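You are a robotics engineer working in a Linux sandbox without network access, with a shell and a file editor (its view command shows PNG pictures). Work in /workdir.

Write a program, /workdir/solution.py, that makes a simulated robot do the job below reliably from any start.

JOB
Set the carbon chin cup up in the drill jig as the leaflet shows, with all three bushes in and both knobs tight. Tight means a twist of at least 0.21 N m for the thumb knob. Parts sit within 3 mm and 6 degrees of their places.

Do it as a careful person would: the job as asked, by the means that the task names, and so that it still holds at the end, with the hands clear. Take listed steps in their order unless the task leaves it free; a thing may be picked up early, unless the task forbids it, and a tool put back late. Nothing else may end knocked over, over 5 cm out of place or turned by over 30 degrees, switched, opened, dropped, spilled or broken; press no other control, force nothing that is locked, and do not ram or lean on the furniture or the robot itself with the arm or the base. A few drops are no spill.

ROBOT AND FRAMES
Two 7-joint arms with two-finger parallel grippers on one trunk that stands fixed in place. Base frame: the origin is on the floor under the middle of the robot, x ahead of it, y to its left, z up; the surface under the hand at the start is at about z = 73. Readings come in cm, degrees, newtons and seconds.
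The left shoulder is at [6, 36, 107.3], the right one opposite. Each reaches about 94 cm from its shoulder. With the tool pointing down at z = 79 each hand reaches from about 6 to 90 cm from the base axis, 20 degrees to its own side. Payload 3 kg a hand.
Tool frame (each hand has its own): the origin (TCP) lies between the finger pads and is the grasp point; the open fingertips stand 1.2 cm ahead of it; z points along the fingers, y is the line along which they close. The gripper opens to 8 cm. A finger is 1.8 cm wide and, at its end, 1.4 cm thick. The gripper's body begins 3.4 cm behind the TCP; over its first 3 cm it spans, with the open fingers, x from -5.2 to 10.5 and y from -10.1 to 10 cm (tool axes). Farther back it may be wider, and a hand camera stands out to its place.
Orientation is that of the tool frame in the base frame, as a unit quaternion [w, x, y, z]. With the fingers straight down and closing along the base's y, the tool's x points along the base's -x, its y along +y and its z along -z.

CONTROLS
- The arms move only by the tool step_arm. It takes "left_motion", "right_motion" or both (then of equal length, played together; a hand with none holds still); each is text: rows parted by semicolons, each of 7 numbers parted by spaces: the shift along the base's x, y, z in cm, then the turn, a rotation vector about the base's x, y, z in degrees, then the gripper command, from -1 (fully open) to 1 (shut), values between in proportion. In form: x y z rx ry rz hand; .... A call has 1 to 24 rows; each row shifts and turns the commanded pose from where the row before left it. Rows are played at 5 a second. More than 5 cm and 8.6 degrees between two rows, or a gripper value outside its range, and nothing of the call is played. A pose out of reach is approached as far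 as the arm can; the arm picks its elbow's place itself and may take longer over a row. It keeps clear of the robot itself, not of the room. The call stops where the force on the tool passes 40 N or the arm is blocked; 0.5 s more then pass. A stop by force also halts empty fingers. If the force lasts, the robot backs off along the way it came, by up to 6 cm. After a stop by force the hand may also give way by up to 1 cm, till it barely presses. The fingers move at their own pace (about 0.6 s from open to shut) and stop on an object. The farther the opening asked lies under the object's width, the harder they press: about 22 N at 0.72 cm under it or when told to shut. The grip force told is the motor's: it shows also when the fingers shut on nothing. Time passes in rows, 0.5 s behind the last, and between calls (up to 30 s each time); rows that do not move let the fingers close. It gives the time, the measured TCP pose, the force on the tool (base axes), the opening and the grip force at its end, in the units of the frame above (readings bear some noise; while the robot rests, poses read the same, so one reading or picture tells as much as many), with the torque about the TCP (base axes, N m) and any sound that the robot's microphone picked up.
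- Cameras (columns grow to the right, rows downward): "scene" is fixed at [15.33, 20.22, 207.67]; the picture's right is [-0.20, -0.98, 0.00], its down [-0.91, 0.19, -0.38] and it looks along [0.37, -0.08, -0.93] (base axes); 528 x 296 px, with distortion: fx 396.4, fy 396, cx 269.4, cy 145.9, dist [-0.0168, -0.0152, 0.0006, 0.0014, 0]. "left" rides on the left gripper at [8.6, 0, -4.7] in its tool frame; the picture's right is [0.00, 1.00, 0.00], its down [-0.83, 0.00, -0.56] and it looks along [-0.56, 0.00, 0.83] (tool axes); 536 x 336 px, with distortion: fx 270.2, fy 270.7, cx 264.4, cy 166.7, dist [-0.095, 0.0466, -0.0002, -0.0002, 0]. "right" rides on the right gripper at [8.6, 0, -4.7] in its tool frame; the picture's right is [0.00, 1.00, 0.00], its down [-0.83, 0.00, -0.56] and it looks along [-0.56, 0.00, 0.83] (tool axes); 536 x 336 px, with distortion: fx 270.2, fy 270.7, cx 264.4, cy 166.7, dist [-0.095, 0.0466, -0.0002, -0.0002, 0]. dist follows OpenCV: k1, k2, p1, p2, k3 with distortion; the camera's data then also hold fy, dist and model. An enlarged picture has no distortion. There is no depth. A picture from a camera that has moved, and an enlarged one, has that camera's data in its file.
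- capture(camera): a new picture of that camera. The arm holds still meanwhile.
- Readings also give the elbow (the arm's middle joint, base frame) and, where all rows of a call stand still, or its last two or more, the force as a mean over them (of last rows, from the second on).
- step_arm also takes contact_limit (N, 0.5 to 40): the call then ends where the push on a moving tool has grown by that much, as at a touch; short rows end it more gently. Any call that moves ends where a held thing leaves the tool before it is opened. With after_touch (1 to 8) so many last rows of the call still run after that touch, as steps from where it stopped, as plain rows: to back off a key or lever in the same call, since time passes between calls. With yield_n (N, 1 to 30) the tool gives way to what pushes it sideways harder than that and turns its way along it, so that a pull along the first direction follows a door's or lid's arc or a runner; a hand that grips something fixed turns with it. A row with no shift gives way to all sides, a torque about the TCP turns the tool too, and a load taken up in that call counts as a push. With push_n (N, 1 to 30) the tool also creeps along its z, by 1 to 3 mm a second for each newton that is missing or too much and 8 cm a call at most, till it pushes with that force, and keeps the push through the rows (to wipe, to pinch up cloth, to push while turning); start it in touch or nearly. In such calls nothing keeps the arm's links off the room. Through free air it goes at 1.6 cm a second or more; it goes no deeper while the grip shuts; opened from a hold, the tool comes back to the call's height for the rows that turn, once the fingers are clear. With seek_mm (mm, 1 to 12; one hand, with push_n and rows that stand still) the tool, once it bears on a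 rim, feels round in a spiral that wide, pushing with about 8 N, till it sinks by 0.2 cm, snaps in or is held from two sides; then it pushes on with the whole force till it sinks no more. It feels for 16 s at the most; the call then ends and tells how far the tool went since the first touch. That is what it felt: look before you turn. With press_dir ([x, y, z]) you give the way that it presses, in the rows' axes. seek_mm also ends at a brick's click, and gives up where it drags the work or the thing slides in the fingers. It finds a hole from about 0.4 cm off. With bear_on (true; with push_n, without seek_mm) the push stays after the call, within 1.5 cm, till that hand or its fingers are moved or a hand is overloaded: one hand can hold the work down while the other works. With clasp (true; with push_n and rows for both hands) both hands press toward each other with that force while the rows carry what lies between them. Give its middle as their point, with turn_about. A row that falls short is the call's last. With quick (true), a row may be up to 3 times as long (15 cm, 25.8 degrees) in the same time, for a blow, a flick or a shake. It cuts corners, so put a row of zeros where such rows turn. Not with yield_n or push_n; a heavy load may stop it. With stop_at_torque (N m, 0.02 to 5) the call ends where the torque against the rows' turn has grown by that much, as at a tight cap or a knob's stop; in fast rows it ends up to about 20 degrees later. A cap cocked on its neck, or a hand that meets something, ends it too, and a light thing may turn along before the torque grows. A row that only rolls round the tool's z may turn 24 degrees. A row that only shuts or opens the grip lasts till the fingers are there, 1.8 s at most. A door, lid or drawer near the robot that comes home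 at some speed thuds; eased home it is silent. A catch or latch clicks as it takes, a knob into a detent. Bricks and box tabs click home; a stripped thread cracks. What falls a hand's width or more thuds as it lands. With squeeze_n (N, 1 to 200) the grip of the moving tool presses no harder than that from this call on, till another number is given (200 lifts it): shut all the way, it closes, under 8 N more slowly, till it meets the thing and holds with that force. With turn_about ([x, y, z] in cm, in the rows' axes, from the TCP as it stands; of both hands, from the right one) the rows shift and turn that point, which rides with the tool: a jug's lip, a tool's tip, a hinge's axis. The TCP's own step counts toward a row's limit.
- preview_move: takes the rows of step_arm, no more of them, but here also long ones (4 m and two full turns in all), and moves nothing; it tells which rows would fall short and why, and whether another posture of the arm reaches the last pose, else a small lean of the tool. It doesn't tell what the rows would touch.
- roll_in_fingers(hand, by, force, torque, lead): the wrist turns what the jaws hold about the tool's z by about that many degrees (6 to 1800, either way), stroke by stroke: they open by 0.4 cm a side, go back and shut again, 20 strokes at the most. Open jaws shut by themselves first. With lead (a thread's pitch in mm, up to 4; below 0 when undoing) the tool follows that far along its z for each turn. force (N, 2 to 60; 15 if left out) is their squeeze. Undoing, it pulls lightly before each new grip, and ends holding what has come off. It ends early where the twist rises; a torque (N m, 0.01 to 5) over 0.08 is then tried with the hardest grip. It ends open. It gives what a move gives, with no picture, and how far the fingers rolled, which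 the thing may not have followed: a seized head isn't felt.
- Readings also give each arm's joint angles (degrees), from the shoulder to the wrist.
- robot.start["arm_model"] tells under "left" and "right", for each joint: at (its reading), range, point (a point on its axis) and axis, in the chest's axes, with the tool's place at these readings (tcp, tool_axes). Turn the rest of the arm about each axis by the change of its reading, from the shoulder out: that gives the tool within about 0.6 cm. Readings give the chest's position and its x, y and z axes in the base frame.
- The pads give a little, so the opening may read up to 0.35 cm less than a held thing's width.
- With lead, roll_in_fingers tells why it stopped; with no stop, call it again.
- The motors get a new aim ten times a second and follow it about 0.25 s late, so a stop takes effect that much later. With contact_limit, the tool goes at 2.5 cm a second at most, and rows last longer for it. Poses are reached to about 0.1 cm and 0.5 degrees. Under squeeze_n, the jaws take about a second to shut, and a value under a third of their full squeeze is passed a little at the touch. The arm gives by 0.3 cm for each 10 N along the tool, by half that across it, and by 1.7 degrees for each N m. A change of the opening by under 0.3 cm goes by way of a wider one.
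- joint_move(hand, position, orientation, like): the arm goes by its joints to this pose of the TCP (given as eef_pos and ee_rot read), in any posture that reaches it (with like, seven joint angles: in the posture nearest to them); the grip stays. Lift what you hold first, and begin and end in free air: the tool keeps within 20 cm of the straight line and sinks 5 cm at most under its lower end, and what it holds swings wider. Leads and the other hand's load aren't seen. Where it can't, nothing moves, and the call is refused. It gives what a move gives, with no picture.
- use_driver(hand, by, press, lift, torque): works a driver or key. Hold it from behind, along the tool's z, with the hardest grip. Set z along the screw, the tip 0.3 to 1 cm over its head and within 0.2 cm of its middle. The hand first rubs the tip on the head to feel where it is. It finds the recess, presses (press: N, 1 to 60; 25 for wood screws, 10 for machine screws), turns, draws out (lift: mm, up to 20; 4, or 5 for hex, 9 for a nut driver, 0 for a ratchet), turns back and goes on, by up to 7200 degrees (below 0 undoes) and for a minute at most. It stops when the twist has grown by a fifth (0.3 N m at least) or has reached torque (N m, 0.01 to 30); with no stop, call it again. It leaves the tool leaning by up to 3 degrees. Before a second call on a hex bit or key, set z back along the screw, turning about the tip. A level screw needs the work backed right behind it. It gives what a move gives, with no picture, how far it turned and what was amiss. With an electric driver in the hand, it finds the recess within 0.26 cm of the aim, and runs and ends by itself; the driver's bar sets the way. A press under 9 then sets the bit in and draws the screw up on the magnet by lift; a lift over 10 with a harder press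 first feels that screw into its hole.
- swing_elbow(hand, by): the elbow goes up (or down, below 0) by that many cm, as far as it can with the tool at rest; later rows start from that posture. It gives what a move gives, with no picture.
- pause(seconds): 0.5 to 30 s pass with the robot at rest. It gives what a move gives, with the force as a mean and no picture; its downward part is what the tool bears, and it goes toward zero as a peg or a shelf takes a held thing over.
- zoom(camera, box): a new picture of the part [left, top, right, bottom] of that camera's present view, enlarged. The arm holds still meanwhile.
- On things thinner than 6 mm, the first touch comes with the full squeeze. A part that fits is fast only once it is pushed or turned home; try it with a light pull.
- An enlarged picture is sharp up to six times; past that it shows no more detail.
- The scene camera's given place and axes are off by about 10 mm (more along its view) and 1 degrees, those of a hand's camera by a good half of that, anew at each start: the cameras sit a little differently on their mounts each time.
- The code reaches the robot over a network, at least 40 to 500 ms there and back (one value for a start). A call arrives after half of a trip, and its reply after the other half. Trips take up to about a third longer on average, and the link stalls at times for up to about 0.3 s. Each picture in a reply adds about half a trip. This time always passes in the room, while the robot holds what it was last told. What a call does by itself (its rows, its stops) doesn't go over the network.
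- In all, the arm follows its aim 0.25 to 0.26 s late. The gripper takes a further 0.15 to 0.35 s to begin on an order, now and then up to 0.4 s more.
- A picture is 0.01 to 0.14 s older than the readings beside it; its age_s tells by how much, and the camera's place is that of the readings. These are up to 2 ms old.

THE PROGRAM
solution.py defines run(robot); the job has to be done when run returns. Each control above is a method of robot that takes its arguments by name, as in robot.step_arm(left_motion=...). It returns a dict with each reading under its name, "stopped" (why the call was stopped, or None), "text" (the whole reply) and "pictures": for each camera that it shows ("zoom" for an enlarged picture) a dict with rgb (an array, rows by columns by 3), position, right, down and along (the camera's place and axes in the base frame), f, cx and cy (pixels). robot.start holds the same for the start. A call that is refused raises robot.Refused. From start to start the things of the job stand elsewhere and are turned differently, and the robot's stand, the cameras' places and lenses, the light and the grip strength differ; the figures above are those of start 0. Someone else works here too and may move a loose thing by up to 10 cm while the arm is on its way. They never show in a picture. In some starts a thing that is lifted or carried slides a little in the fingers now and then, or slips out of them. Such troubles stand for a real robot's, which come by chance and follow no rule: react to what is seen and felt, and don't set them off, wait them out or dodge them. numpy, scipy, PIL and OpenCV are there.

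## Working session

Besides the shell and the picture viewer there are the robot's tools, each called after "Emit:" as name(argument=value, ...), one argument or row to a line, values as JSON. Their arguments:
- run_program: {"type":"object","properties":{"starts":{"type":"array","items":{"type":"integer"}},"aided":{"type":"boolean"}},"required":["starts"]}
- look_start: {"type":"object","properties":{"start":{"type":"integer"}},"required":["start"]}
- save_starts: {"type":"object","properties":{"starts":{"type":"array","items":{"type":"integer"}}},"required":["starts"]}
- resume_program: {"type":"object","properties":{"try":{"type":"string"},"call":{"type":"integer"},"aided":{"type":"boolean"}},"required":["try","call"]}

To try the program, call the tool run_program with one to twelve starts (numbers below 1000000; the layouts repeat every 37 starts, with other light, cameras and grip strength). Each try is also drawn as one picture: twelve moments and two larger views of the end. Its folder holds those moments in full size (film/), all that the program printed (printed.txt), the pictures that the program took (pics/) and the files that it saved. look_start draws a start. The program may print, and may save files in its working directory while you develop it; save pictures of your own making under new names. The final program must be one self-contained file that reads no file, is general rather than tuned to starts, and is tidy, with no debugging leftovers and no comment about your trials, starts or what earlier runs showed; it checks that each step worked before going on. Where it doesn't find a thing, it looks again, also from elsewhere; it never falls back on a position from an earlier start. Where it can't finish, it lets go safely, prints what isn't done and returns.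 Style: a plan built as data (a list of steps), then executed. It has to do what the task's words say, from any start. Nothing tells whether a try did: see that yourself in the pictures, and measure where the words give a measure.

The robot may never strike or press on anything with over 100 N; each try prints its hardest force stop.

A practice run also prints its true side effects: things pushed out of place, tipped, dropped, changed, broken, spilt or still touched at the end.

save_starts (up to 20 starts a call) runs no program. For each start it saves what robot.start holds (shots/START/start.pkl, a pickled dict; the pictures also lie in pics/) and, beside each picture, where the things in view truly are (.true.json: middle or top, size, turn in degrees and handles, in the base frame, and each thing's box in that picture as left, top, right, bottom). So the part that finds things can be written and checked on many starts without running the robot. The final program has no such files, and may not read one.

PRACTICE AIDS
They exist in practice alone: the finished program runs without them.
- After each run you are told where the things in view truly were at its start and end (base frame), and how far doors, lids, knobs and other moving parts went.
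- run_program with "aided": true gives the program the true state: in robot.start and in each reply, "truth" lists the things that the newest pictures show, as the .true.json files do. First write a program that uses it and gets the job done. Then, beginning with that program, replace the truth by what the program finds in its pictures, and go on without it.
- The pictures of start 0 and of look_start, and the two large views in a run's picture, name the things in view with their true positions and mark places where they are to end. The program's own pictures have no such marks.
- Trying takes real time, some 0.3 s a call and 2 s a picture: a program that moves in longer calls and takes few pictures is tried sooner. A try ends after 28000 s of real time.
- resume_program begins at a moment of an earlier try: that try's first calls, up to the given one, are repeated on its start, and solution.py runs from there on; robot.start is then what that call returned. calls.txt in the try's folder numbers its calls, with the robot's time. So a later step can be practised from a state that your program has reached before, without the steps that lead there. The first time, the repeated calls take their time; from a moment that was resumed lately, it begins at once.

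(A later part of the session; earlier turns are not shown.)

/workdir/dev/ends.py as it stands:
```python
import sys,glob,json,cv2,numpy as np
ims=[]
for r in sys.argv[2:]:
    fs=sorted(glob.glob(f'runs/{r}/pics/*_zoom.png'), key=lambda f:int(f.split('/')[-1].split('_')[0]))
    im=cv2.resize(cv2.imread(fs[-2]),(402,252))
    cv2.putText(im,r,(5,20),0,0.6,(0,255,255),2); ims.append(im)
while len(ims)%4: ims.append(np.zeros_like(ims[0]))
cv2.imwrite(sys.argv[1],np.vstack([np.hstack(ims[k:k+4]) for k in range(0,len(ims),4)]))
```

Emit:
run_program(
  starts=[121,123,125,127,129,130,131,132,133,134,135,136],
  aided=false,
)

```text
start 121: the program ran to its end; ended at 1297 s after 498 calls; force stops 0; side effects: none; picture: runs/029_start121/film.png
truly, at the start (base frame, cm): dowel pin middle [72.8, 13.8, 75.8], turned -85.0 degrees; dowel pin middle [47.2, 33.4, 75.8], turned 7.0 degrees; green form middle [60.8, 36.9, 76.1], turned -171.0 degrees; carbon chin cup middle [55.7, 49.0, 75.5], turned -53.0 degrees; drill template middle [69.4, -20.9, 74.6], turned -96.0 degrees; red drill bush middle [43.1, -7.2, 74.2], turned 162.0 degrees; yellow drill bush middle [43.5, 5.6, 74.2], turned 131.0 degrees; red drill bush middle [68.7, 4.8, 75.2], turned 135.0 degrees; thumb knob middle [62.6, -23.8, 75.1], turned 165.0 degrees; thumb knob middle [76.7, -8.0, 75.1], turned -86.0 degrees; drill jig base middle [59.3, 12.0, 78.7], turned -90.0 degrees; drill jig kit board middle [60.8, 12.0, 74.2], turned -90.0 degrees
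truly, at the end (base frame, cm): dowel pin middle [59.2, 18.4, 76.5], turned -101.0 degrees; dowel pin middle [59.2, 5.6, 76.5], turned 82.0 degrees; green form middle [59.2, 12.0, 78.2], turned 90.0 degrees; carbon chin cup middle [59.1, 12.0, 79.2], turned -89.0 degrees; drill template middle [59.1, 12.0, 81.6], turned -90.0 degrees; red drill bush middle [59.1, 9.3, 82.2], turned -168.0 degrees; yellow drill bush middle [59.1, 12.0, 82.2], turned 162.0 degrees; red drill bush middle [59.1, 14.7, 82.2], turned -123.0 degrees; thumb knob middle [59.2, 2.2, 83.3], turned 160.0 degrees; thumb knob middle [59.2, 21.8, 83.3], turned -100.0 degrees
done: search for the jig
done: search for the leaflet
done: left dowel pin into the base
done: right dowel pin into the base
done: form over the pins
done: chin cup on the form
done: template on the posts
done: left red bush into the template
done: yellow bush into the template
done: right red bush into the template
done: left knob on its stud
done: left knob run down
the knob took a twist of 0.36 N m
done: left knob tight
done: right knob on its stud
done: right knob run down
the knob took a twist of 0.34 N m
done: right knob tight
done: check of the whole jig

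start 123: the program ran to its end; ended at 1178 s after 474 calls; force stops 0; side effects: none; picture: runs/029_start123/film.png
truly, at the start (base frame, cm): dowel pin middle [55.9, 13.4, 75.8], turned 86.0 degrees; dowel pin middle [73.2, 6.9, 75.8], turned -131.0 degrees; green form middle [79.4, 27.3, 76.1], turned 89.0 degrees; carbon chin cup middle [53.7, 31.4, 75.5], turned -28.0 degrees; drill template middle [70.7, -20.3, 74.6], turned 138.0 degrees; red drill bush middle [47.0, -28.7, 74.2], turned -95.0 degrees; yellow drill bush middle [83.9, -17.8, 74.2], turned -14.0 degrees; red drill bush middle [57.9, -29.0, 75.2], turned 119.0 degrees; thumb knob middle [53.0, -30.4, 75.1], turned 114.0 degrees; thumb knob middle [47.6, -12.0, 74.1], turned -142.0 degrees; drill jig base middle [64.3, 7.0, 78.7], turned -90.0 degrees; drill jig kit board middle [65.8, 7.0, 74.2], turned -90.0 degrees; drill jig leaflet middle [96.8, -0.4, 86.3], turned -89.0 degrees
truly, at the end (base frame, cm): dowel pin middle [64.2, 13.4, 76.5], turned 56.0 degrees; dowel pin middle [64.3, 0.6, 76.5], turned -130.0 degrees; green form middle [64.3, 7.0, 78.2], turned 90.0 degrees; carbon chin cup middle [64.2, 7.0, 79.2], turned 90.0 degrees; drill template middle [64.2, 7.0, 81.6], turned 90.0 degrees; red drill bush middle [64.2, 4.3, 82.2], turned -5.0 degrees; yellow drill bush middle [64.2, 7.0, 82.2], turned 91.0 degrees; red drill bush middle [64.2, 9.7, 82.2], turned -121.0 degrees; thumb knob middle [64.3, -2.8, 83.3], turned 117.0 degrees; thumb knob middle [64.2, 16.8, 83.3], turned 155.0 degrees
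done: search for the jig
done: search for the leaflet
done: left dowel pin into the base
done: right dowel pin into the base
done: form over the pins
done: chin cup on the form
done: template on the posts
done: left red bush into the template
done: yellow bush into the template
done: right red bush into the template
done: left knob on its stud
done: left knob run down
the knob took a twist of 0.35 N m
done: left knob tight
done: right knob on its stud
done: right knob run down
the knob took a twist of 0.35 N m
done: right knob tight
done: check of the whole jig

start 125: the program ran to its end; ended at 1246 s after 484 calls; force stops 0; side effects: none; picture: runs/029_start125/film.png
truly, at the start (base frame, cm): dowel pin middle [54.3, 3.9, 75.8], turned -166.0 degrees; green form middle [74.8, 29.9, 76.1], turned -102.0 degrees; carbon chin cup middle [48.4, 26.4, 75.2], turned 94.0 degrees; drill template middle [77.3, -29.6, 74.6], turned 0.0 degrees; red drill bush middle [52.4, -38.1, 74.2], turned -69.0 degrees; yellow drill bush middle [66.7, -22.0, 75.2], turned 132.0 degrees; red drill bush middle [47.5, -33.3, 74.2], turned 2.0 degrees; thumb knob middle [47.4, -4.7, 74.1], turned -166.0 degrees; thumb knob middle [84.3, -19.5, 74.1], turned -58.0 degrees; drill jig base middle [64.3, 2.0, 78.7], turned -90.0 degrees; drill jig kit board middle [65.8, 2.0, 74.2], turned -90.0 degrees; drill jig leaflet middle [96.3, 14.2, 86.3], turned -92.0 degrees
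truly, at the end (base frame, cm): dowel pin middle [64.3, -4.4, 76.5], turned 103.0 degrees; dowel pin middle [64.3, 8.4, 76.5], turned -167.0 degrees; green form middle [64.3, 2.0, 78.2], turned -90.0 degrees; carbon chin cup middle [64.4, 2.0, 79.2], turned 90.0 degrees; drill template middle [64.3, 2.0, 81.6], turned 90.0 degrees; red drill bush middle [64.3, -0.7, 82.2], turned -79.0 degrees; yellow drill bush middle [64.2, 2.0, 82.2], turned 146.0 degrees; red drill bush middle [64.2, 4.7, 82.2], turned 79.0 degrees; thumb knob middle [64.3, 11.8, 83.3], turned 117.0 degrees; thumb knob middle [64.2, -7.8, 83.3], turned 9.0 degrees
done: search for the jig
done: search for the leaflet
done: left dowel pin into the base
done: right dowel pin into the base
done: form over the pins
done: chin cup on the form
done: template on the posts
done: left red bush into the template
done: yellow bush into the template
done: right red bush into the template
done: left knob on its stud
done: left knob run down
the knob took a twist of 0.34 N m
done: left knob tight
done: right knob on its stud
done: right knob run down
the knob took a twist of 0.34 N m
done: right knob tight
done: check of the whole jig

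start 127: the program ran to its end; ended at 1163 s after 461 calls; force stops 0; side effects: none; picture: runs/029_start127/film.png
truly, at the start (base frame, cm): dowel pin middle [54.4, 19.6, 75.8], turned -127.0 degrees; dowel pin middle [51.2, 19.6, 75.8], turned -164.0 degrees; green form middle [73.9, 43.3, 76.1], turned 72.0 degrees; carbon chin cup middle [55.3, 40.5, 75.5], turned 138.0 degrees; drill template middle [75.0, -9.3, 74.6], turned -100.0 degrees; red drill bush middle [67.3, -13.9, 75.2], turned 56.0 degrees; yellow drill bush middle [60.5, -9.6, 75.2], turned -47.0 degrees; red drill bush middle [77.7, -27.5, 75.2], turned -8.0 degrees; thumb knob middle [47.6, 4.6, 74.1], turned -67.0 degrees; thumb knob middle [76.7, 10.2, 75.1], turned -42.0 degrees; drill jig base middle [64.3, 7.0, 78.7], turned -90.0 degrees; drill jig kit board middle [65.8, 7.0, 74.2], turned -90.0 degrees; drill jig leaflet middle [95.2, 8.7, 86.3], turned -94.0 degrees
truly, at the end (base frame, cm): dowel pin middle [64.3, 13.4, 76.5], turned -157.0 degrees; dowel pin middle [64.2, 0.6, 76.5], turned 165.0 degrees; green form middle [64.3, 7.0, 78.2], turned 90.0 degrees; carbon chin cup middle [64.3, 7.0, 79.2], turned 90.0 degrees; drill template middle [64.2, 7.0, 81.6], turned -90.0 degrees; red drill bush middle [64.2, 9.7, 82.2], turned 56.0 degrees; yellow drill bush middle [64.2, 7.0, 82.2], turned 30.0 degrees; red drill bush middle [64.2, 4.3, 82.2], turned 53.0 degrees; thumb knob middle [64.2, -2.8, 83.3], turned -171.0 degrees; thumb knob middle [64.2, 16.8, 83.3], turned 43.0 degrees
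done: search for the jig
done: search for the leaflet
done: left dowel pin into the base
done: right dowel pin into the base
done: form over the pins
done: chin cup on the form
done: template on the posts
done: left red bush into the template
done: yellow bush into the template
done: right red bush into the template
done: left knob on its stud
done: left knob run down
the knob took a twist of 0.34 N m
done: left knob tight
done: right knob on its stud
done: right knob run down
the knob took a twist of 0.34 N m
done: right knob tight
done: check of the whole jig

start 129: the program ran to its end; ended at 1397 s after 491 calls; force stops 0; side effects: none; picture: runs/029_start129/film.png
truly, at the start (base frame, cm): dowel pin middle [76.0, 41.4, 75.8], turned 144.0 degrees; dowel pin middle [54.1, 10.8, 74.8], turned 101.0 degrees; green form middle [68.3, 56.5, 75.8], turned -178.0 degrees; carbon chin cup middle [68.3, 42.9, 75.5], turned 133.0 degrees; drill template middle [83.4, -13.4, 74.6], turned -113.0 degrees; red drill bush middle [68.7, -6.5, 75.2], turned -78.0 degrees; yellow drill bush middle [70.6, -2.9, 75.2], turned -25.0 degrees; red drill bush middle [83.6, 13.1, 75.2], turned 176.0 degrees; thumb knob middle [59.2, 8.5, 75.1], turned 92.0 degrees; thumb knob middle [62.5, -23.8, 74.6], turned -138.0 degrees; drill jig base middle [69.3, 17.0, 78.7], turned -90.0 degrees; drill jig kit board middle [70.8, 17.0, 74.2], turned -90.0 degrees; drill jig leaflet middle [102.1, 17.2, 86.3], turned -87.0 degrees
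truly, at the end (base frame, cm): dowel pin middle [69.3, 23.4, 76.5], turned 128.0 degrees; dowel pin middle [69.2, 10.6, 76.5], turned -170.0 degrees; green form middle [69.2, 17.0, 78.2], turned 90.0 degrees; carbon chin cup middle [69.3, 17.0, 79.2], turned 91.0 degrees; drill template middle [69.3, 17.0, 81.6], turned -90.0 degrees; red drill bush middle [69.3, 14.3, 82.2], turned -109.0 degrees; yellow drill bush middle [69.3, 17.0, 82.2], turned 36.0 degrees; red drill bush middle [69.3, 19.7, 82.2], turned 99.0 degrees; thumb knob middle [69.3, 26.8, 83.3], turned 9.0 degrees; thumb knob middle [69.3, 7.2, 83.3], turned 13.0 degrees
done: search for the jig
done: search for the leaflet
done: left dowel pin into the base
done: right dowel pin into the base
form over the pins: the green form has moved
form over the pins: the green form is not where it was seen
done: form over the pins
done: chin cup on the form
done: template on the posts
done: left red bush into the template
done: yellow bush into the template
done: right red bush into the template
done: left knob on its stud
done: left knob run down
the knob took a twist of 0.34 N m
done: left knob tight
done: right knob on its stud
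done: right knob run down
the knob took a twist of 0.36 N m
done: right knob tight
done: check of the whole jig

start 130: the program ran to its end; ended at 1336 s after 524 calls; force stops 0; side effects: none; picture: runs/029_start130/film.png
truly, at the start (base frame, cm): dowel pin middle [71.7, 18.5, 75.8], turned -179.0 degrees; dowel pin middle [47.2, 22.8, 74.8], turned -83.0 degrees; green form middle [70.0, 36.9, 76.1], turned -122.0 degrees; carbon chin cup middle [53.7, 38.8, 75.5], turned 42.0 degrees; drill template middle [76.3, -22.5, 74.6], turned -90.0 degrees; red drill bush middle [54.2, 15.5, 75.2], turned -164.0 degrees; yellow drill bush middle [83.3, -21.6, 74.2], turned 176.0 degrees; red drill bush middle [81.4, -10.7, 75.2], turned 58.0 degrees; thumb knob middle [48.8, 4.0, 74.2], turned 56.0 degrees; thumb knob middle [50.5, -11.0, 75.1], turned 81.0 degrees; drill jig base middle [64.3, 2.0, 78.7], turned -90.0 degrees; drill jig kit board middle [65.8, 2.0, 74.2], turned -90.0 degrees
truly, at the end (base frame, cm): dowel pin middle [64.3, 8.4, 76.5], turned 179.0 degrees; green form middle [64.3, 2.1, 78.2], turned -90.0 degrees; carbon chin cup middle [64.3, 2.1, 79.2], turned -90.0 degrees; drill template middle [64.2, 2.0, 81.6], turned -90.0 degrees; red drill bush middle [64.2, 4.7, 82.2], turned -58.0 degrees; yellow drill bush middle [64.2, 2.0, 82.2], turned -107.0 degrees; red drill bush middle [64.2, -0.7, 82.2], turned 134.0 degrees; thumb knob middle [64.3, 11.8, 83.3], turned 11.0 degrees; thumb knob middle [64.2, -7.8, 83.3], turned 44.0 degrees
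done: search for the jig
done: search for the leaflet
done: left dowel pin into the base
done: right dowel pin into the base
done: form over the pins
done: chin cup on the form
done: template on the posts
left red bush into the template: the red bush has moved
left red bush into the template: the red bush is not where it was seen
done: left red bush into the template
done: yellow bush into the template
done: right red bush into the template
done: left knob on its stud
done: left knob run down
the knob took a twist of 0.33 N m
done: left knob tight
done: right knob on its stud
done: right knob run down
the knob took a twist of 0.34 N m
done: right knob tight
done: check of the whole jig

start 131: the program ran to its end; ended at 1404 s after 602 calls; force stops 0; side effects: none; picture: runs/029_start131/film.png
truly, at the start (base frame, cm): dowel pin middle [50.8, 4.1, 75.8], turned -138.0 degrees; dowel pin middle [79.8, 7.5, 75.8], turned -82.0 degrees; green form middle [71.1, 21.6, 76.1], turned 28.0 degrees; carbon chin cup middle [50.2, 11.7, 75.5], turned -30.0 degrees; drill template middle [84.2, -22.9, 74.4], turned -15.0 degrees; red drill bush middle [59.0, -15.3, 75.2], turned -108.0 degrees; yellow drill bush middle [65.6, -30.3, 75.2], turned 83.0 degrees; red drill bush middle [48.4, -15.5, 74.2], turned 124.0 degrees; thumb knob middle [68.3, -14.5, 75.1], turned -80.0 degrees; thumb knob middle [48.5, -6.9, 74.2], turned -110.0 degrees; drill jig base middle [64.3, 2.0, 78.7], turned -90.0 degrees; drill jig kit board middle [65.8, 2.0, 74.2], turned -90.0 degrees; drill jig leaflet middle [96.7, 13.0, 86.3], turned -91.0 degrees
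truly, at the end (base frame, cm): dowel pin middle [64.3, 8.4, 76.5], turned -140.0 degrees; dowel pin middle [64.3, -4.4, 76.5], turned 178.0 degrees; green form middle [64.3, 2.0, 78.2], turned -90.0 degrees; carbon chin cup middle [64.3, 2.0, 79.2], turned -89.0 degrees; drill template middle [64.3, 2.0, 81.6], turned 90.0 degrees; red drill bush middle [64.3, 4.7, 82.2], turned -18.0 degrees; yellow drill bush middle [64.3, 2.0, 82.2], turned 110.0 degrees; red drill bush middle [64.2, -0.8, 82.2], turned 153.0 degrees; thumb knob middle [64.3, -7.8, 83.3], turned -131.0 degrees; thumb knob middle [64.3, 11.8, 83.3], turned -138.0 degrees
done: search for the jig
done: search for the leaflet
done: left dowel pin into the base
done: right dowel pin into the base
done: form over the pins
done: chin cup on the form
template on the posts: the drill template left the fingers
template on the posts: the drill template left the fingers
done: template on the posts
done: left red bush into the template
yellow bush into the template: the yellow bush has moved
yellow bush into the template: the yellow bush is not where it was seen
done: yellow bush into the template
done: right red bush into the template
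done: left knob on its stud
done: left knob run down
the knob took a twist of 0.34 N m
done: left knob tight
done: right knob on its stud
done: right knob run down
the knob took a twist of 0.35 N m
done: right knob tight
done: check of the whole jig

start 132: the program ran to its end; ended at 1331 s after 460 calls; force stops 0; side effects: none; picture: runs/029_start132/film.png
truly, at the start (base frame, cm): dowel pin middle [50.1, 11.0, 75.8], turned 136.0 degrees; green form middle [72.4, 20.5, 76.1], turned -88.0 degrees; carbon chin cup middle [55.2, 33.1, 75.5], turned 166.0 degrees; drill template middle [74.9, -24.7, 74.6], turned -40.0 degrees; red drill bush middle [56.0, -7.6, 75.2], turned -28.0 degrees; yellow drill bush middle [45.3, -18.4, 75.2], turned -118.0 degrees; red drill bush middle [47.5, -26.5, 75.2], turned 42.0 degrees; thumb knob middle [42.7, -7.2, 74.6], turned 84.0 degrees; thumb knob middle [72.7, -12.2, 75.1], turned -48.0 degrees; drill jig base middle [59.3, 7.0, 78.7], turned -90.0 degrees; drill jig kit board middle [60.8, 7.0, 74.2], turned -90.0 degrees; drill jig leaflet middle [91.1, 17.8, 86.3], turned -94.0 degrees
truly, at the end (base frame, cm): dowel pin middle [59.3, 13.4, 76.5], turned 108.0 degrees; dowel pin middle [59.3, 0.6, 76.5], turned 140.0 degrees; green form middle [59.3, 7.0, 78.2], turned -90.0 degrees; carbon chin cup middle [59.4, 7.0, 79.2], turned 90.0 degrees; drill template middle [59.3, 7.0, 81.6], turned -90.0 degrees; red drill bush middle [59.3, 9.7, 82.2], turned -28.0 degrees; yellow drill bush middle [59.3, 7.0, 82.2], turned -44.0 degrees; red drill bush middle [59.2, 4.3, 82.2], turned 105.0 degrees; thumb knob middle [59.3, 16.8, 83.3], turned 173.0 degrees; thumb knob middle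 [59.3, -2.8, 83.3], turned -62.0 degrees
done: search for the jig
done: search for the leaflet
done: left dowel pin into the base
done: right dowel pin into the base
done: form over the pins
done: chin cup on the form
done: template on the posts
done: left red bush into the template
done: yellow bush into the template
done: right red bush into the template
done: left knob on its stud
done: left knob run down
the knob took a twist of 0.34 N m
done: left knob tight
done: right knob on its stud
done: right knob run down
the knob took a twist of 0.33 N m
done: right knob tight
done: check of the whole jig

start 133: the program ran to its end; ended at 1286 s after 499 calls; force stops 0; side effects: none; picture: runs/029_start133/film.png
truly, at the start (base frame, cm): dowel pin middle [42.1, 20.7, 75.8], turned -46.0 degrees; dowel pin middle [49.3, 20.5, 75.8], turned -32.0 degrees; green form middle [65.9, 3.9, 76.1], turned -68.0 degrees; carbon chin cup middle [43.8, 30.2, 75.5], turned -165.0 degrees; drill template middle [72.5, -25.4, 74.5], turned -174.0 degrees; red drill bush middle [50.7, -21.1, 75.2], turned 38.0 degrees; yellow drill bush middle [45.6, -12.1, 75.2], turned 137.0 degrees; red drill bush middle [69.9, -13.1, 75.2], turned 148.0 degrees; thumb knob middle [44.2, 3.7, 75.1], turned -15.0 degrees; thumb knob middle [38.0, -21.6, 74.1], turned 159.0 degrees; drill jig base middle [54.3, -3.0, 78.7], turned -90.0 degrees; drill jig leaflet middle [85.4, 0.8, 86.3], turned -91.0 degrees; drill jig kit board middle [55.8, -3.0, 74.2], turned -90.0 degrees
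truly, at the end (base frame, cm): dowel pin middle [54.3, -9.4, 76.5], turned 31.0 degrees; dowel pin middle [54.4, 3.4, 76.5], turned -65.0 degrees; green form middle [54.4, -2.9, 78.2], turned -90.0 degrees; carbon chin cup middle [54.4, -3.0, 79.2], turned 91.0 degrees; drill template middle [54.3, -3.0, 81.6], turned -90.0 degrees; red drill bush middle [54.4, -5.7, 82.2], turned 108.0 degrees; yellow drill bush middle [54.4, -3.0, 82.2], turned 72.0 degrees; red drill bush middle [54.3, -0.3, 82.2], turned -148.0 degrees; thumb knob middle [54.3, 6.8, 83.3], turned 6.0 degrees; thumb knob middle [54.3, -12.8, 83.3], turned -126.0 degrees
done: search for the jig
done: search for the leaflet
done: left dowel pin into the base
done: right dowel pin into the base
done: form over the pins
done: chin cup on the form
done: template on the posts
done: left red bush into the template
done: yellow bush into the template
done: right red bush into the template
done: left knob on its stud
done: left knob run down
the knob took a twist of 0.33 N m
done: left knob tight
done: right knob on its stud
done: right knob run down
the knob took a twist of 0.34 N m
done: right knob tight
done: check of the whole jig

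start 134: the program ran to its end; ended at 1377 s after 527 calls; force stops 0; side effects: none; picture: runs/029_start134/film.png
truly, at the start (base frame, cm): dowel pin middle [43.5, 26.9, 74.8], turned -69.0 degrees; dowel pin middle [42.4, 36.5, 74.8], turned 160.0 degrees; green form middle [69.4, 45.6, 76.1], turned 158.0 degrees; carbon chin cup middle [62.9, 35.1, 75.5], turned 1.0 degrees; drill template middle [72.6, 5.6, 74.6], turned 104.0 degrees; red drill bush middle [56.7, -8.9, 75.2], turned 18.0 degrees; yellow drill bush middle [75.8, -16.2, 75.2], turned -180.0 degrees; red drill bush middle [53.7, -18.2, 75.2], turned -28.0 degrees; thumb knob middle [65.8, -18.0, 75.1], turned -113.0 degrees; thumb knob middle [47.3, -18.1, 75.1], turned 6.0 degrees; drill jig base middle [59.3, 17.0, 78.7], turned -90.0 degrees; drill jig kit board middle [60.8, 17.0, 74.2], turned -90.0 degrees
truly, at the end (base frame, cm): dowel pin middle [59.2, 23.4, 76.5], turned -114.0 degrees; dowel pin middle [59.2, 10.6, 76.5], turned -157.0 degrees; green form middle [59.2, 17.0, 78.2], turned 90.0 degrees; carbon chin cup middle [59.2, 16.9, 79.2], turned -90.0 degrees; drill template middle [59.2, 17.0, 81.6], turned 90.0 degrees; red drill bush middle [59.2, 19.7, 82.2], turned -58.0 degrees; yellow drill bush middle [59.2, 17.0, 82.2], turned -135.0 degrees; red drill bush middle [59.1, 14.3, 82.2], turned -28.0 degrees; thumb knob middle [59.2, 26.8, 83.3], turned -171.0 degrees; thumb knob middle [59.2, 7.2, 83.3], turned 10.0 degrees
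done: search for the jig
done: search for the leaflet
done: left dowel pin into the base
done: right dowel pin into the base
done: form over the pins
done: chin cup on the form
done: template on the posts
left red bush into the template: the red bush has moved
left red bush into the template: the red bush is not where it was seen
done: left red bush into the template
done: yellow bush into the template
done: right red bush into the template
done: left knob on its stud
done: left knob run down
the knob took a twist of 0.39 N m
done: left knob tight
done: right knob on its stud
done: right knob run down
the knob took a twist of 0.34 N m
done: right knob tight
done: check of the whole jig

start 135: the program ran to its end; ended at 1216 s after 488 calls; force stops 0; side effects: none; picture: runs/029_start135/film.png
truly, at the start (base frame, cm): dowel pin middle [40.7, 30.8, 74.8], turned -122.0 degrees; dowel pin middle [41.5, 18.0, 74.8], turned 17.0 degrees; green form middle [71.9, 32.1, 76.1], turned -84.0 degrees; carbon chin cup middle [49.8, 36.8, 75.5], turned 133.0 degrees; drill template middle [71.6, -22.8, 74.6], turned -90.0 degrees; red drill bush middle [43.3, 6.4, 74.2], turned -163.0 degrees; yellow drill bush middle [56.3, -16.5, 75.2], turned 70.0 degrees; red drill bush middle [60.9, -6.4, 75.2], turned -168.0 degrees; thumb knob middle [45.6, -3.3, 75.1], turned -92.0 degrees; thumb knob middle [61.0, -21.8, 75.1], turned -170.0 degrees; drill jig base middle [59.3, 12.0, 78.7], turned -90.0 degrees; drill jig kit board middle [60.8, 12.0, 74.2], turned -90.0 degrees; drill jig leaflet middle [92.1, 13.0, 86.3], turned -94.0 degrees
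truly, at the end (base frame, cm): dowel pin middle [59.3, 5.6, 76.5], turned -61.0 degrees; dowel pin middle [59.3, 18.4, 76.5], turned -14.0 degrees; green form middle [59.3, 11.9, 78.2], turned -90.0 degrees; carbon chin cup middle [59.4, 12.0, 79.2], turned 90.0 degrees; drill template middle [59.3, 12.0, 81.6], turned -90.0 degrees; red drill bush middle [59.3, 14.7, 82.2], turned 122.0 degrees; yellow drill bush middle [59.3, 12.0, 82.2], turned 143.0 degrees; red drill bush middle [59.3, 9.3, 82.2], turned -139.0 degrees; thumb knob middle [59.3, 21.8, 83.3], turned -96.0 degrees; thumb knob middle [59.3, 2.2, 83.3], turned -169.0 degrees
done: search for the jig
done: search for the leaflet
done: left dowel pin into the base
done: right dowel pin into the base
done: form over the pins
done: chin cup on the form
done: template on the posts
done: left red bush into the template
done: yellow bush into the template
done: right red bush into the template
done: left knob on its stud
done: left knob run down
the knob took a twist of 0.34 N m
done: left knob tight
done: right knob on its stud
done: right knob run down
the knob took a twist of 0.35 N m
done: right knob tight
done: check of the whole jig

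start 136: the program ran to its end; ended at 1348 s after 522 calls; force stops 0; side effects: none; picture: runs/029_start136/film.png
truly, at the start (base frame, cm): dowel pin middle [47.4, 9.2, 73.6], turned 90.0 degrees; dowel pin middle [78.1, 3.7, 75.8], turned 164.0 degrees; green form middle [69.3, 31.2, 76.1], turned 77.0 degrees; carbon chin cup middle [56.9, 24.7, 75.5], turned 10.0 degrees; drill template middle [76.1, -14.6, 74.6], turned -83.0 degrees; red drill bush middle [54.1, 0.6, 75.2], turned -7.0 degrees; yellow drill bush middle [81.3, -29.9, 75.2], turned 167.0 degrees; red drill bush middle [61.5, -28.6, 75.2], turned -11.0 degrees; thumb knob middle [50.6, -28.4, 75.1], turned -71.0 degrees; thumb knob middle [51.6, -3.9, 75.1], turned -81.0 degrees; drill jig base middle [64.3, -3.0, 78.7], turned -90.0 degrees
truly, at the end (base frame, cm): dowel pin middle [64.3, 3.4, 76.5], turned -71.0 degrees; green form middle [64.3, -3.0, 78.2], turned 90.0 degrees; carbon chin cup middle [64.2, -3.1, 79.2], turned -90.0 degrees; drill template middle [64.3, -2.9, 81.6], turned -90.0 degrees; red drill bush middle [64.2, -0.2, 82.2], turned 69.0 degrees; yellow drill bush middle [64.2, -2.9, 82.2], turned -108.0 degrees; red drill bush middle [64.3, -5.6, 82.2], turned 34.0 degrees; thumb knob middle [64.3, -12.8, 83.3], turned -62.0 degrees; thumb knob middle [64.3, 6.8, 83.3], turned -25.0 degrees
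done: search for the jig
done: search for the leaflet
done: left dowel pin into the base
done: right dowel pin into the base
done: form over the pins
done: chin cup on the form
done: template on the posts
done: left red bush into the template
done: yellow bush into the template
done: right red bush into the template
done: left knob on its stud
done: left knob run down
the knob took a twist of 0.33 N m
done: left knob tight
done: right knob on its stud
done: right knob run down
the knob took a twist of 0.34 N m
done: right knob tight
done: check of the whole jig
```

```bash
cd /workdir; dev/py dev/ends.py /tmp/ends.png 029_start{121,123,125,127,129,130,131,132,133,134,135,136}; dev/py - <<'E'
import cv2,numpy as np,glob
rows=[]
for r in ('029_start130','029_start136'):
    fs=sorted(glob.glob(f'runs/{r}/pics/*_zoom.png'), key=lambda f:int(f.split('/')[-1].split('_')[0]))
    ims=[]
    for f in fs[-3:]:
        im=cv2.resize(cv2.imread(f),(600,376)); cv2.putText(im,r+' '+f.split('/')[-1][:3],(3,18),0,0.6,(0,0,255),2); ims.append(im)
    rows.append(np.hstack(ims))
cv2.imwrite('/tmp/c.png',np.vstack(rows))
E
md5sum solution.py runs/029_start136/solution.py
```

```text
0f0759ad58d6869ec318197922d11cd0  solution.py
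0f0759ad58d6869ec318197922d11cd0  runs/029_start136/solution.py
```

View /tmp/ends.png

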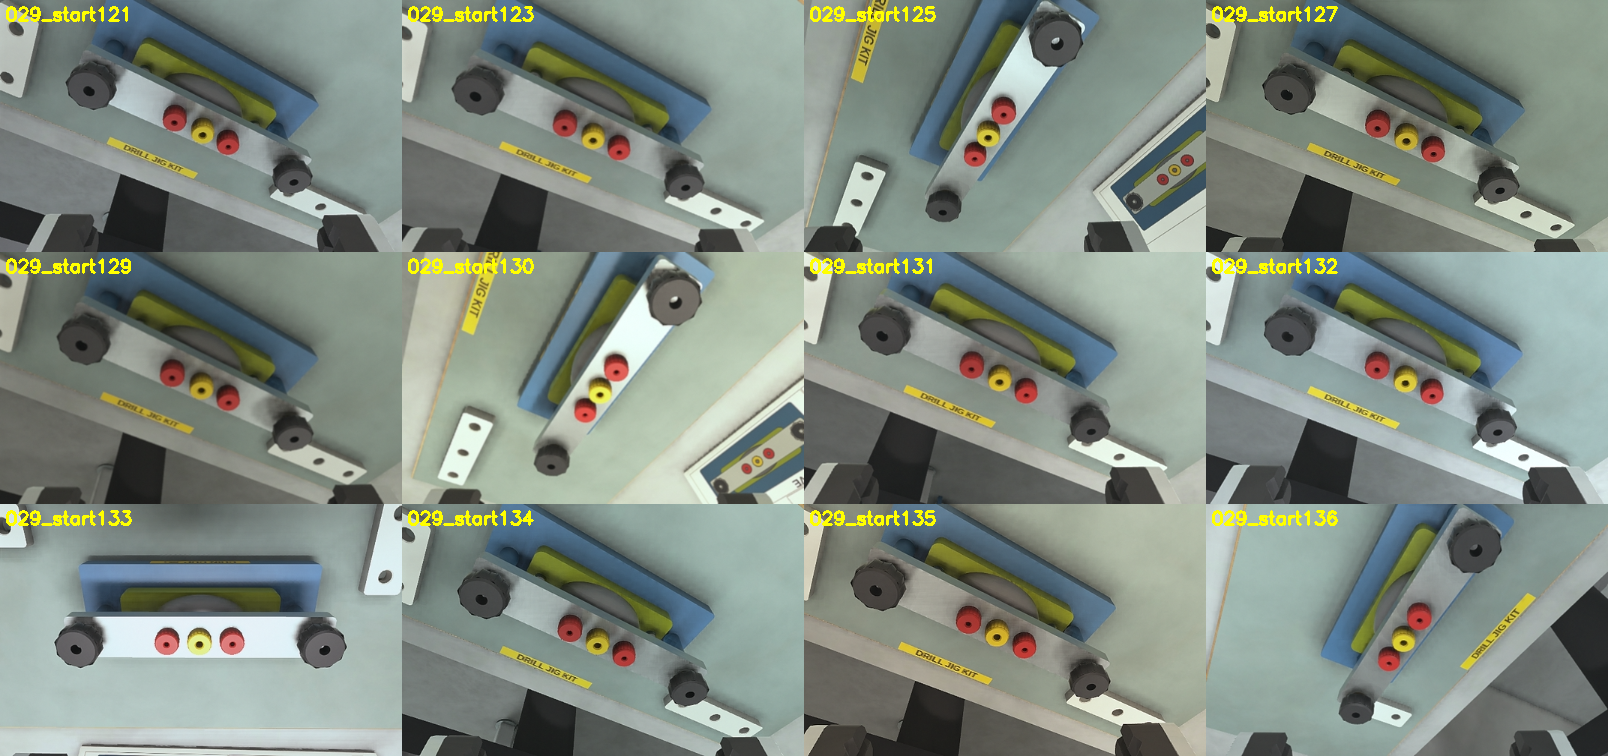

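View /tmp/c.png

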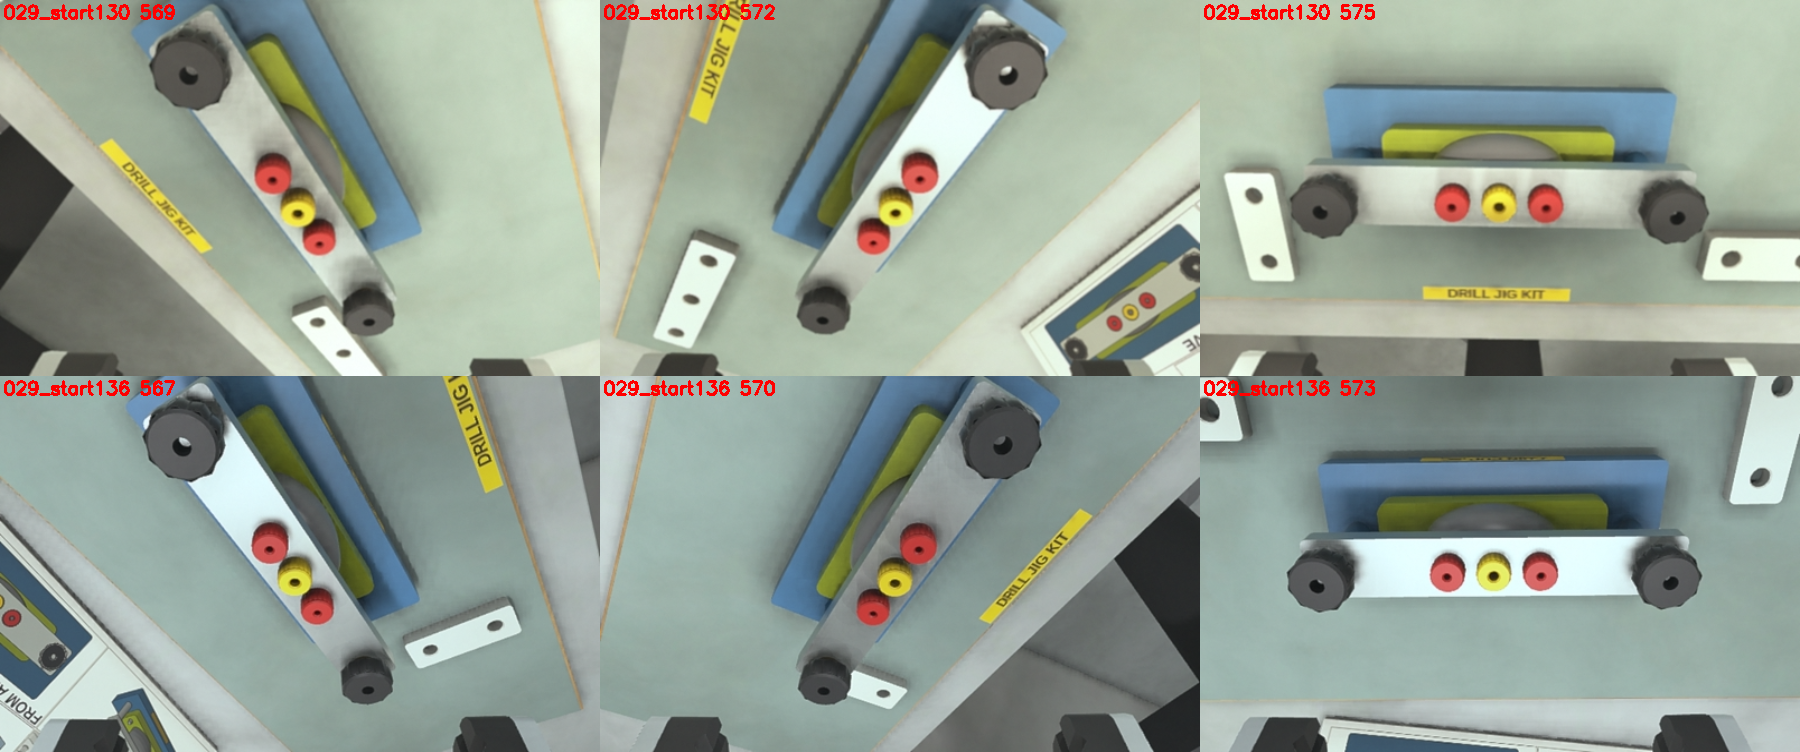

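```bash
cd /workdir; dev/py - <<'E'
import cv2,numpy as np,glob
rows=[]
for r in ('029_start130','029_start136'):
    fs=sorted(glob.glob(f'runs/{r}/pics/*_zoom.png'), key=lambda f:int(f.split('/')[-1].split('_')[0]))[44:76]
    ims=[]
    for f in fs:
        im=cv2.resize(cv2.imread(f),(225,141)); cv2.putText(im,r[-3:]+':'+f.split('/')[-1][:3],(3,14),0,0.45,(0,0,255),1); ims.append(im)
    rows+= [np.hstack(ims[k:k+8]) for k in range(0,32,8)]
cv2.imwrite('/tmp/c.png',np.vstack(rows))
E
```

```text
(no output)
```

View /tmp/c.png

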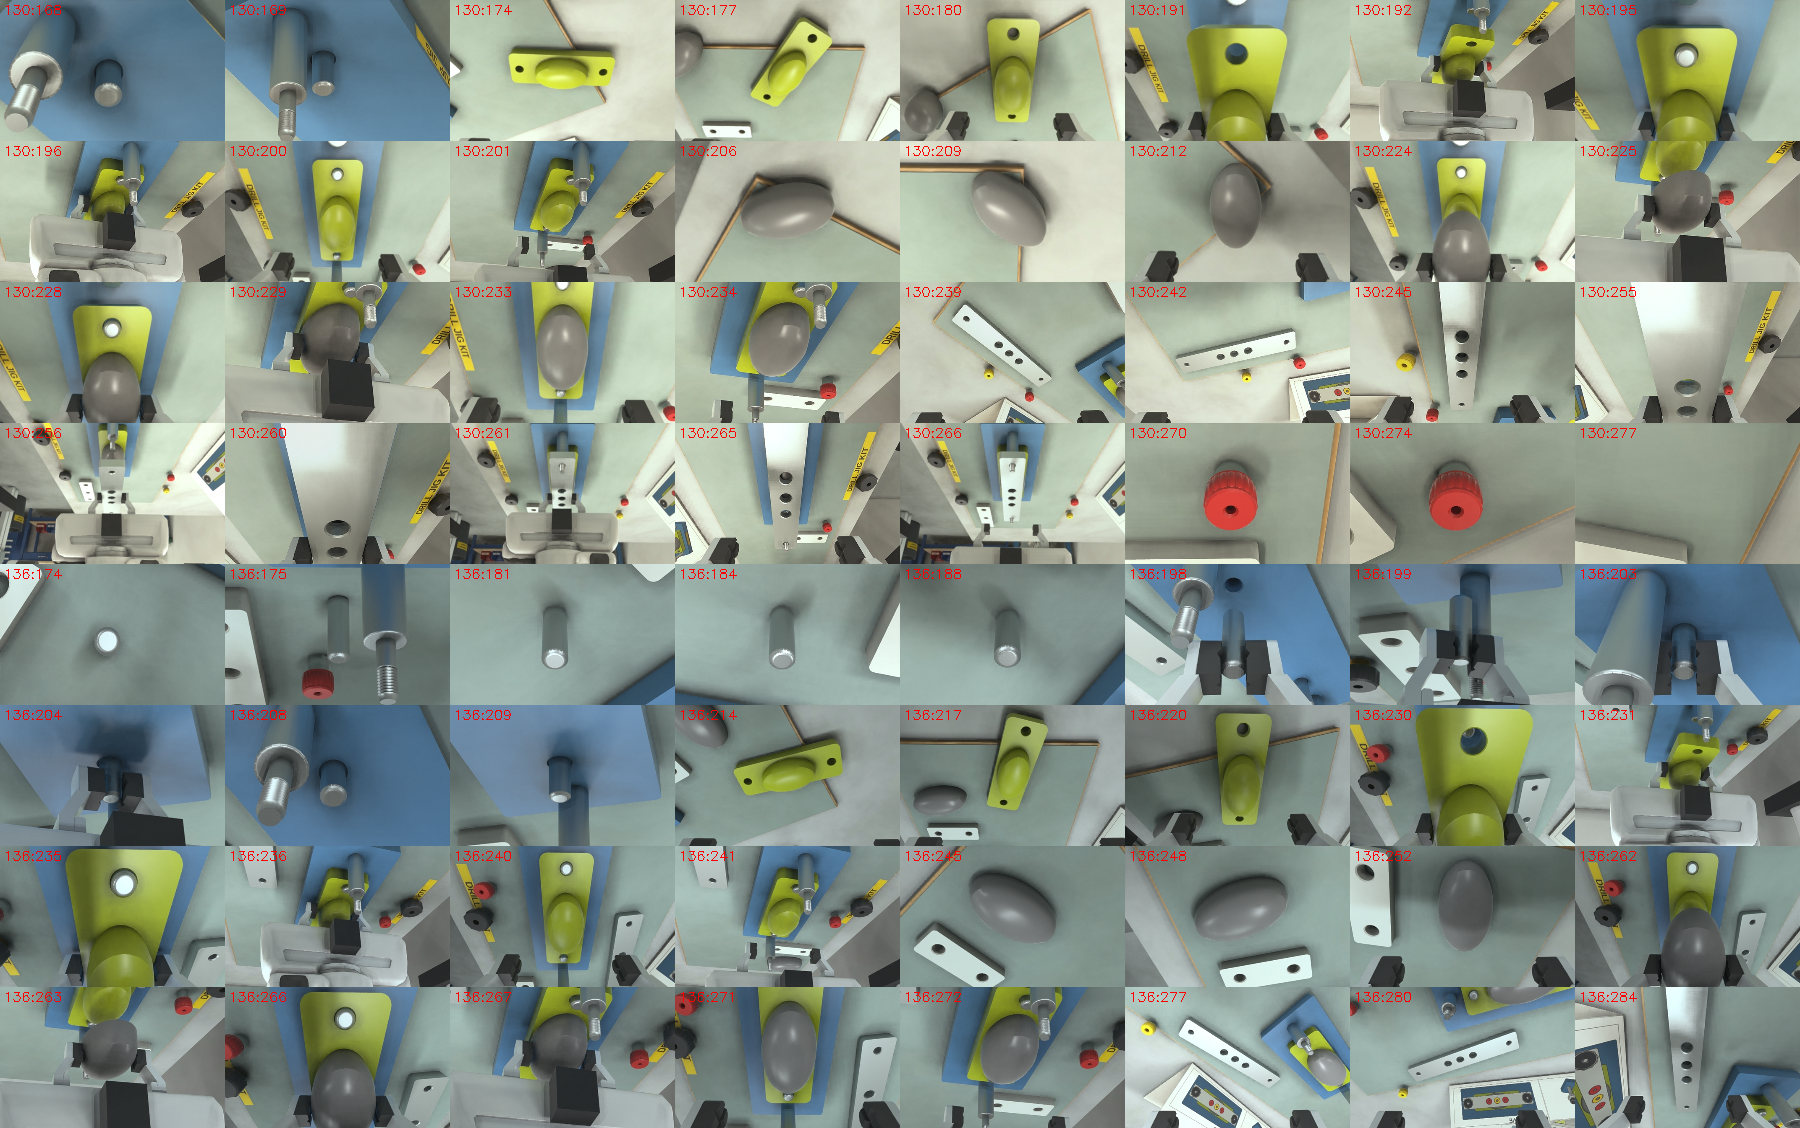

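```bash
cd /workdir; cmp solution.py runs/029_start136/solution.py && echo same; grep -nE "open\(|pickle|imwrite|imread|truth|debug|_log|import os|time\." solution.py; grep -n "print(" solution.py; wc -l solution.py; grep -c "left the fingers" runs/02[4-79]_*/printed.txt | grep -v ":0"
```

```text
same
1829:    print(f"the knob took a twist of {most:.2f} N m")
1882:            print(f"done: {left.pop(0).name}")
1884:            print(f"{step.name}: {setback}")
1899:        print("not done: " + "; ".join(step.name for step in left))
1899 solution.py
runs/024_start29/printed.txt:1
runs/024_start30/printed.txt:1
runs/025_start33/printed.txt:1
runs/026_start74/printed.txt:1
runs/026_start76/printed.txt:1
runs/026_start77/printed.txt:1
runs/027_start81/printed.txt:4
runs/029_start131/printed.txt:2
```

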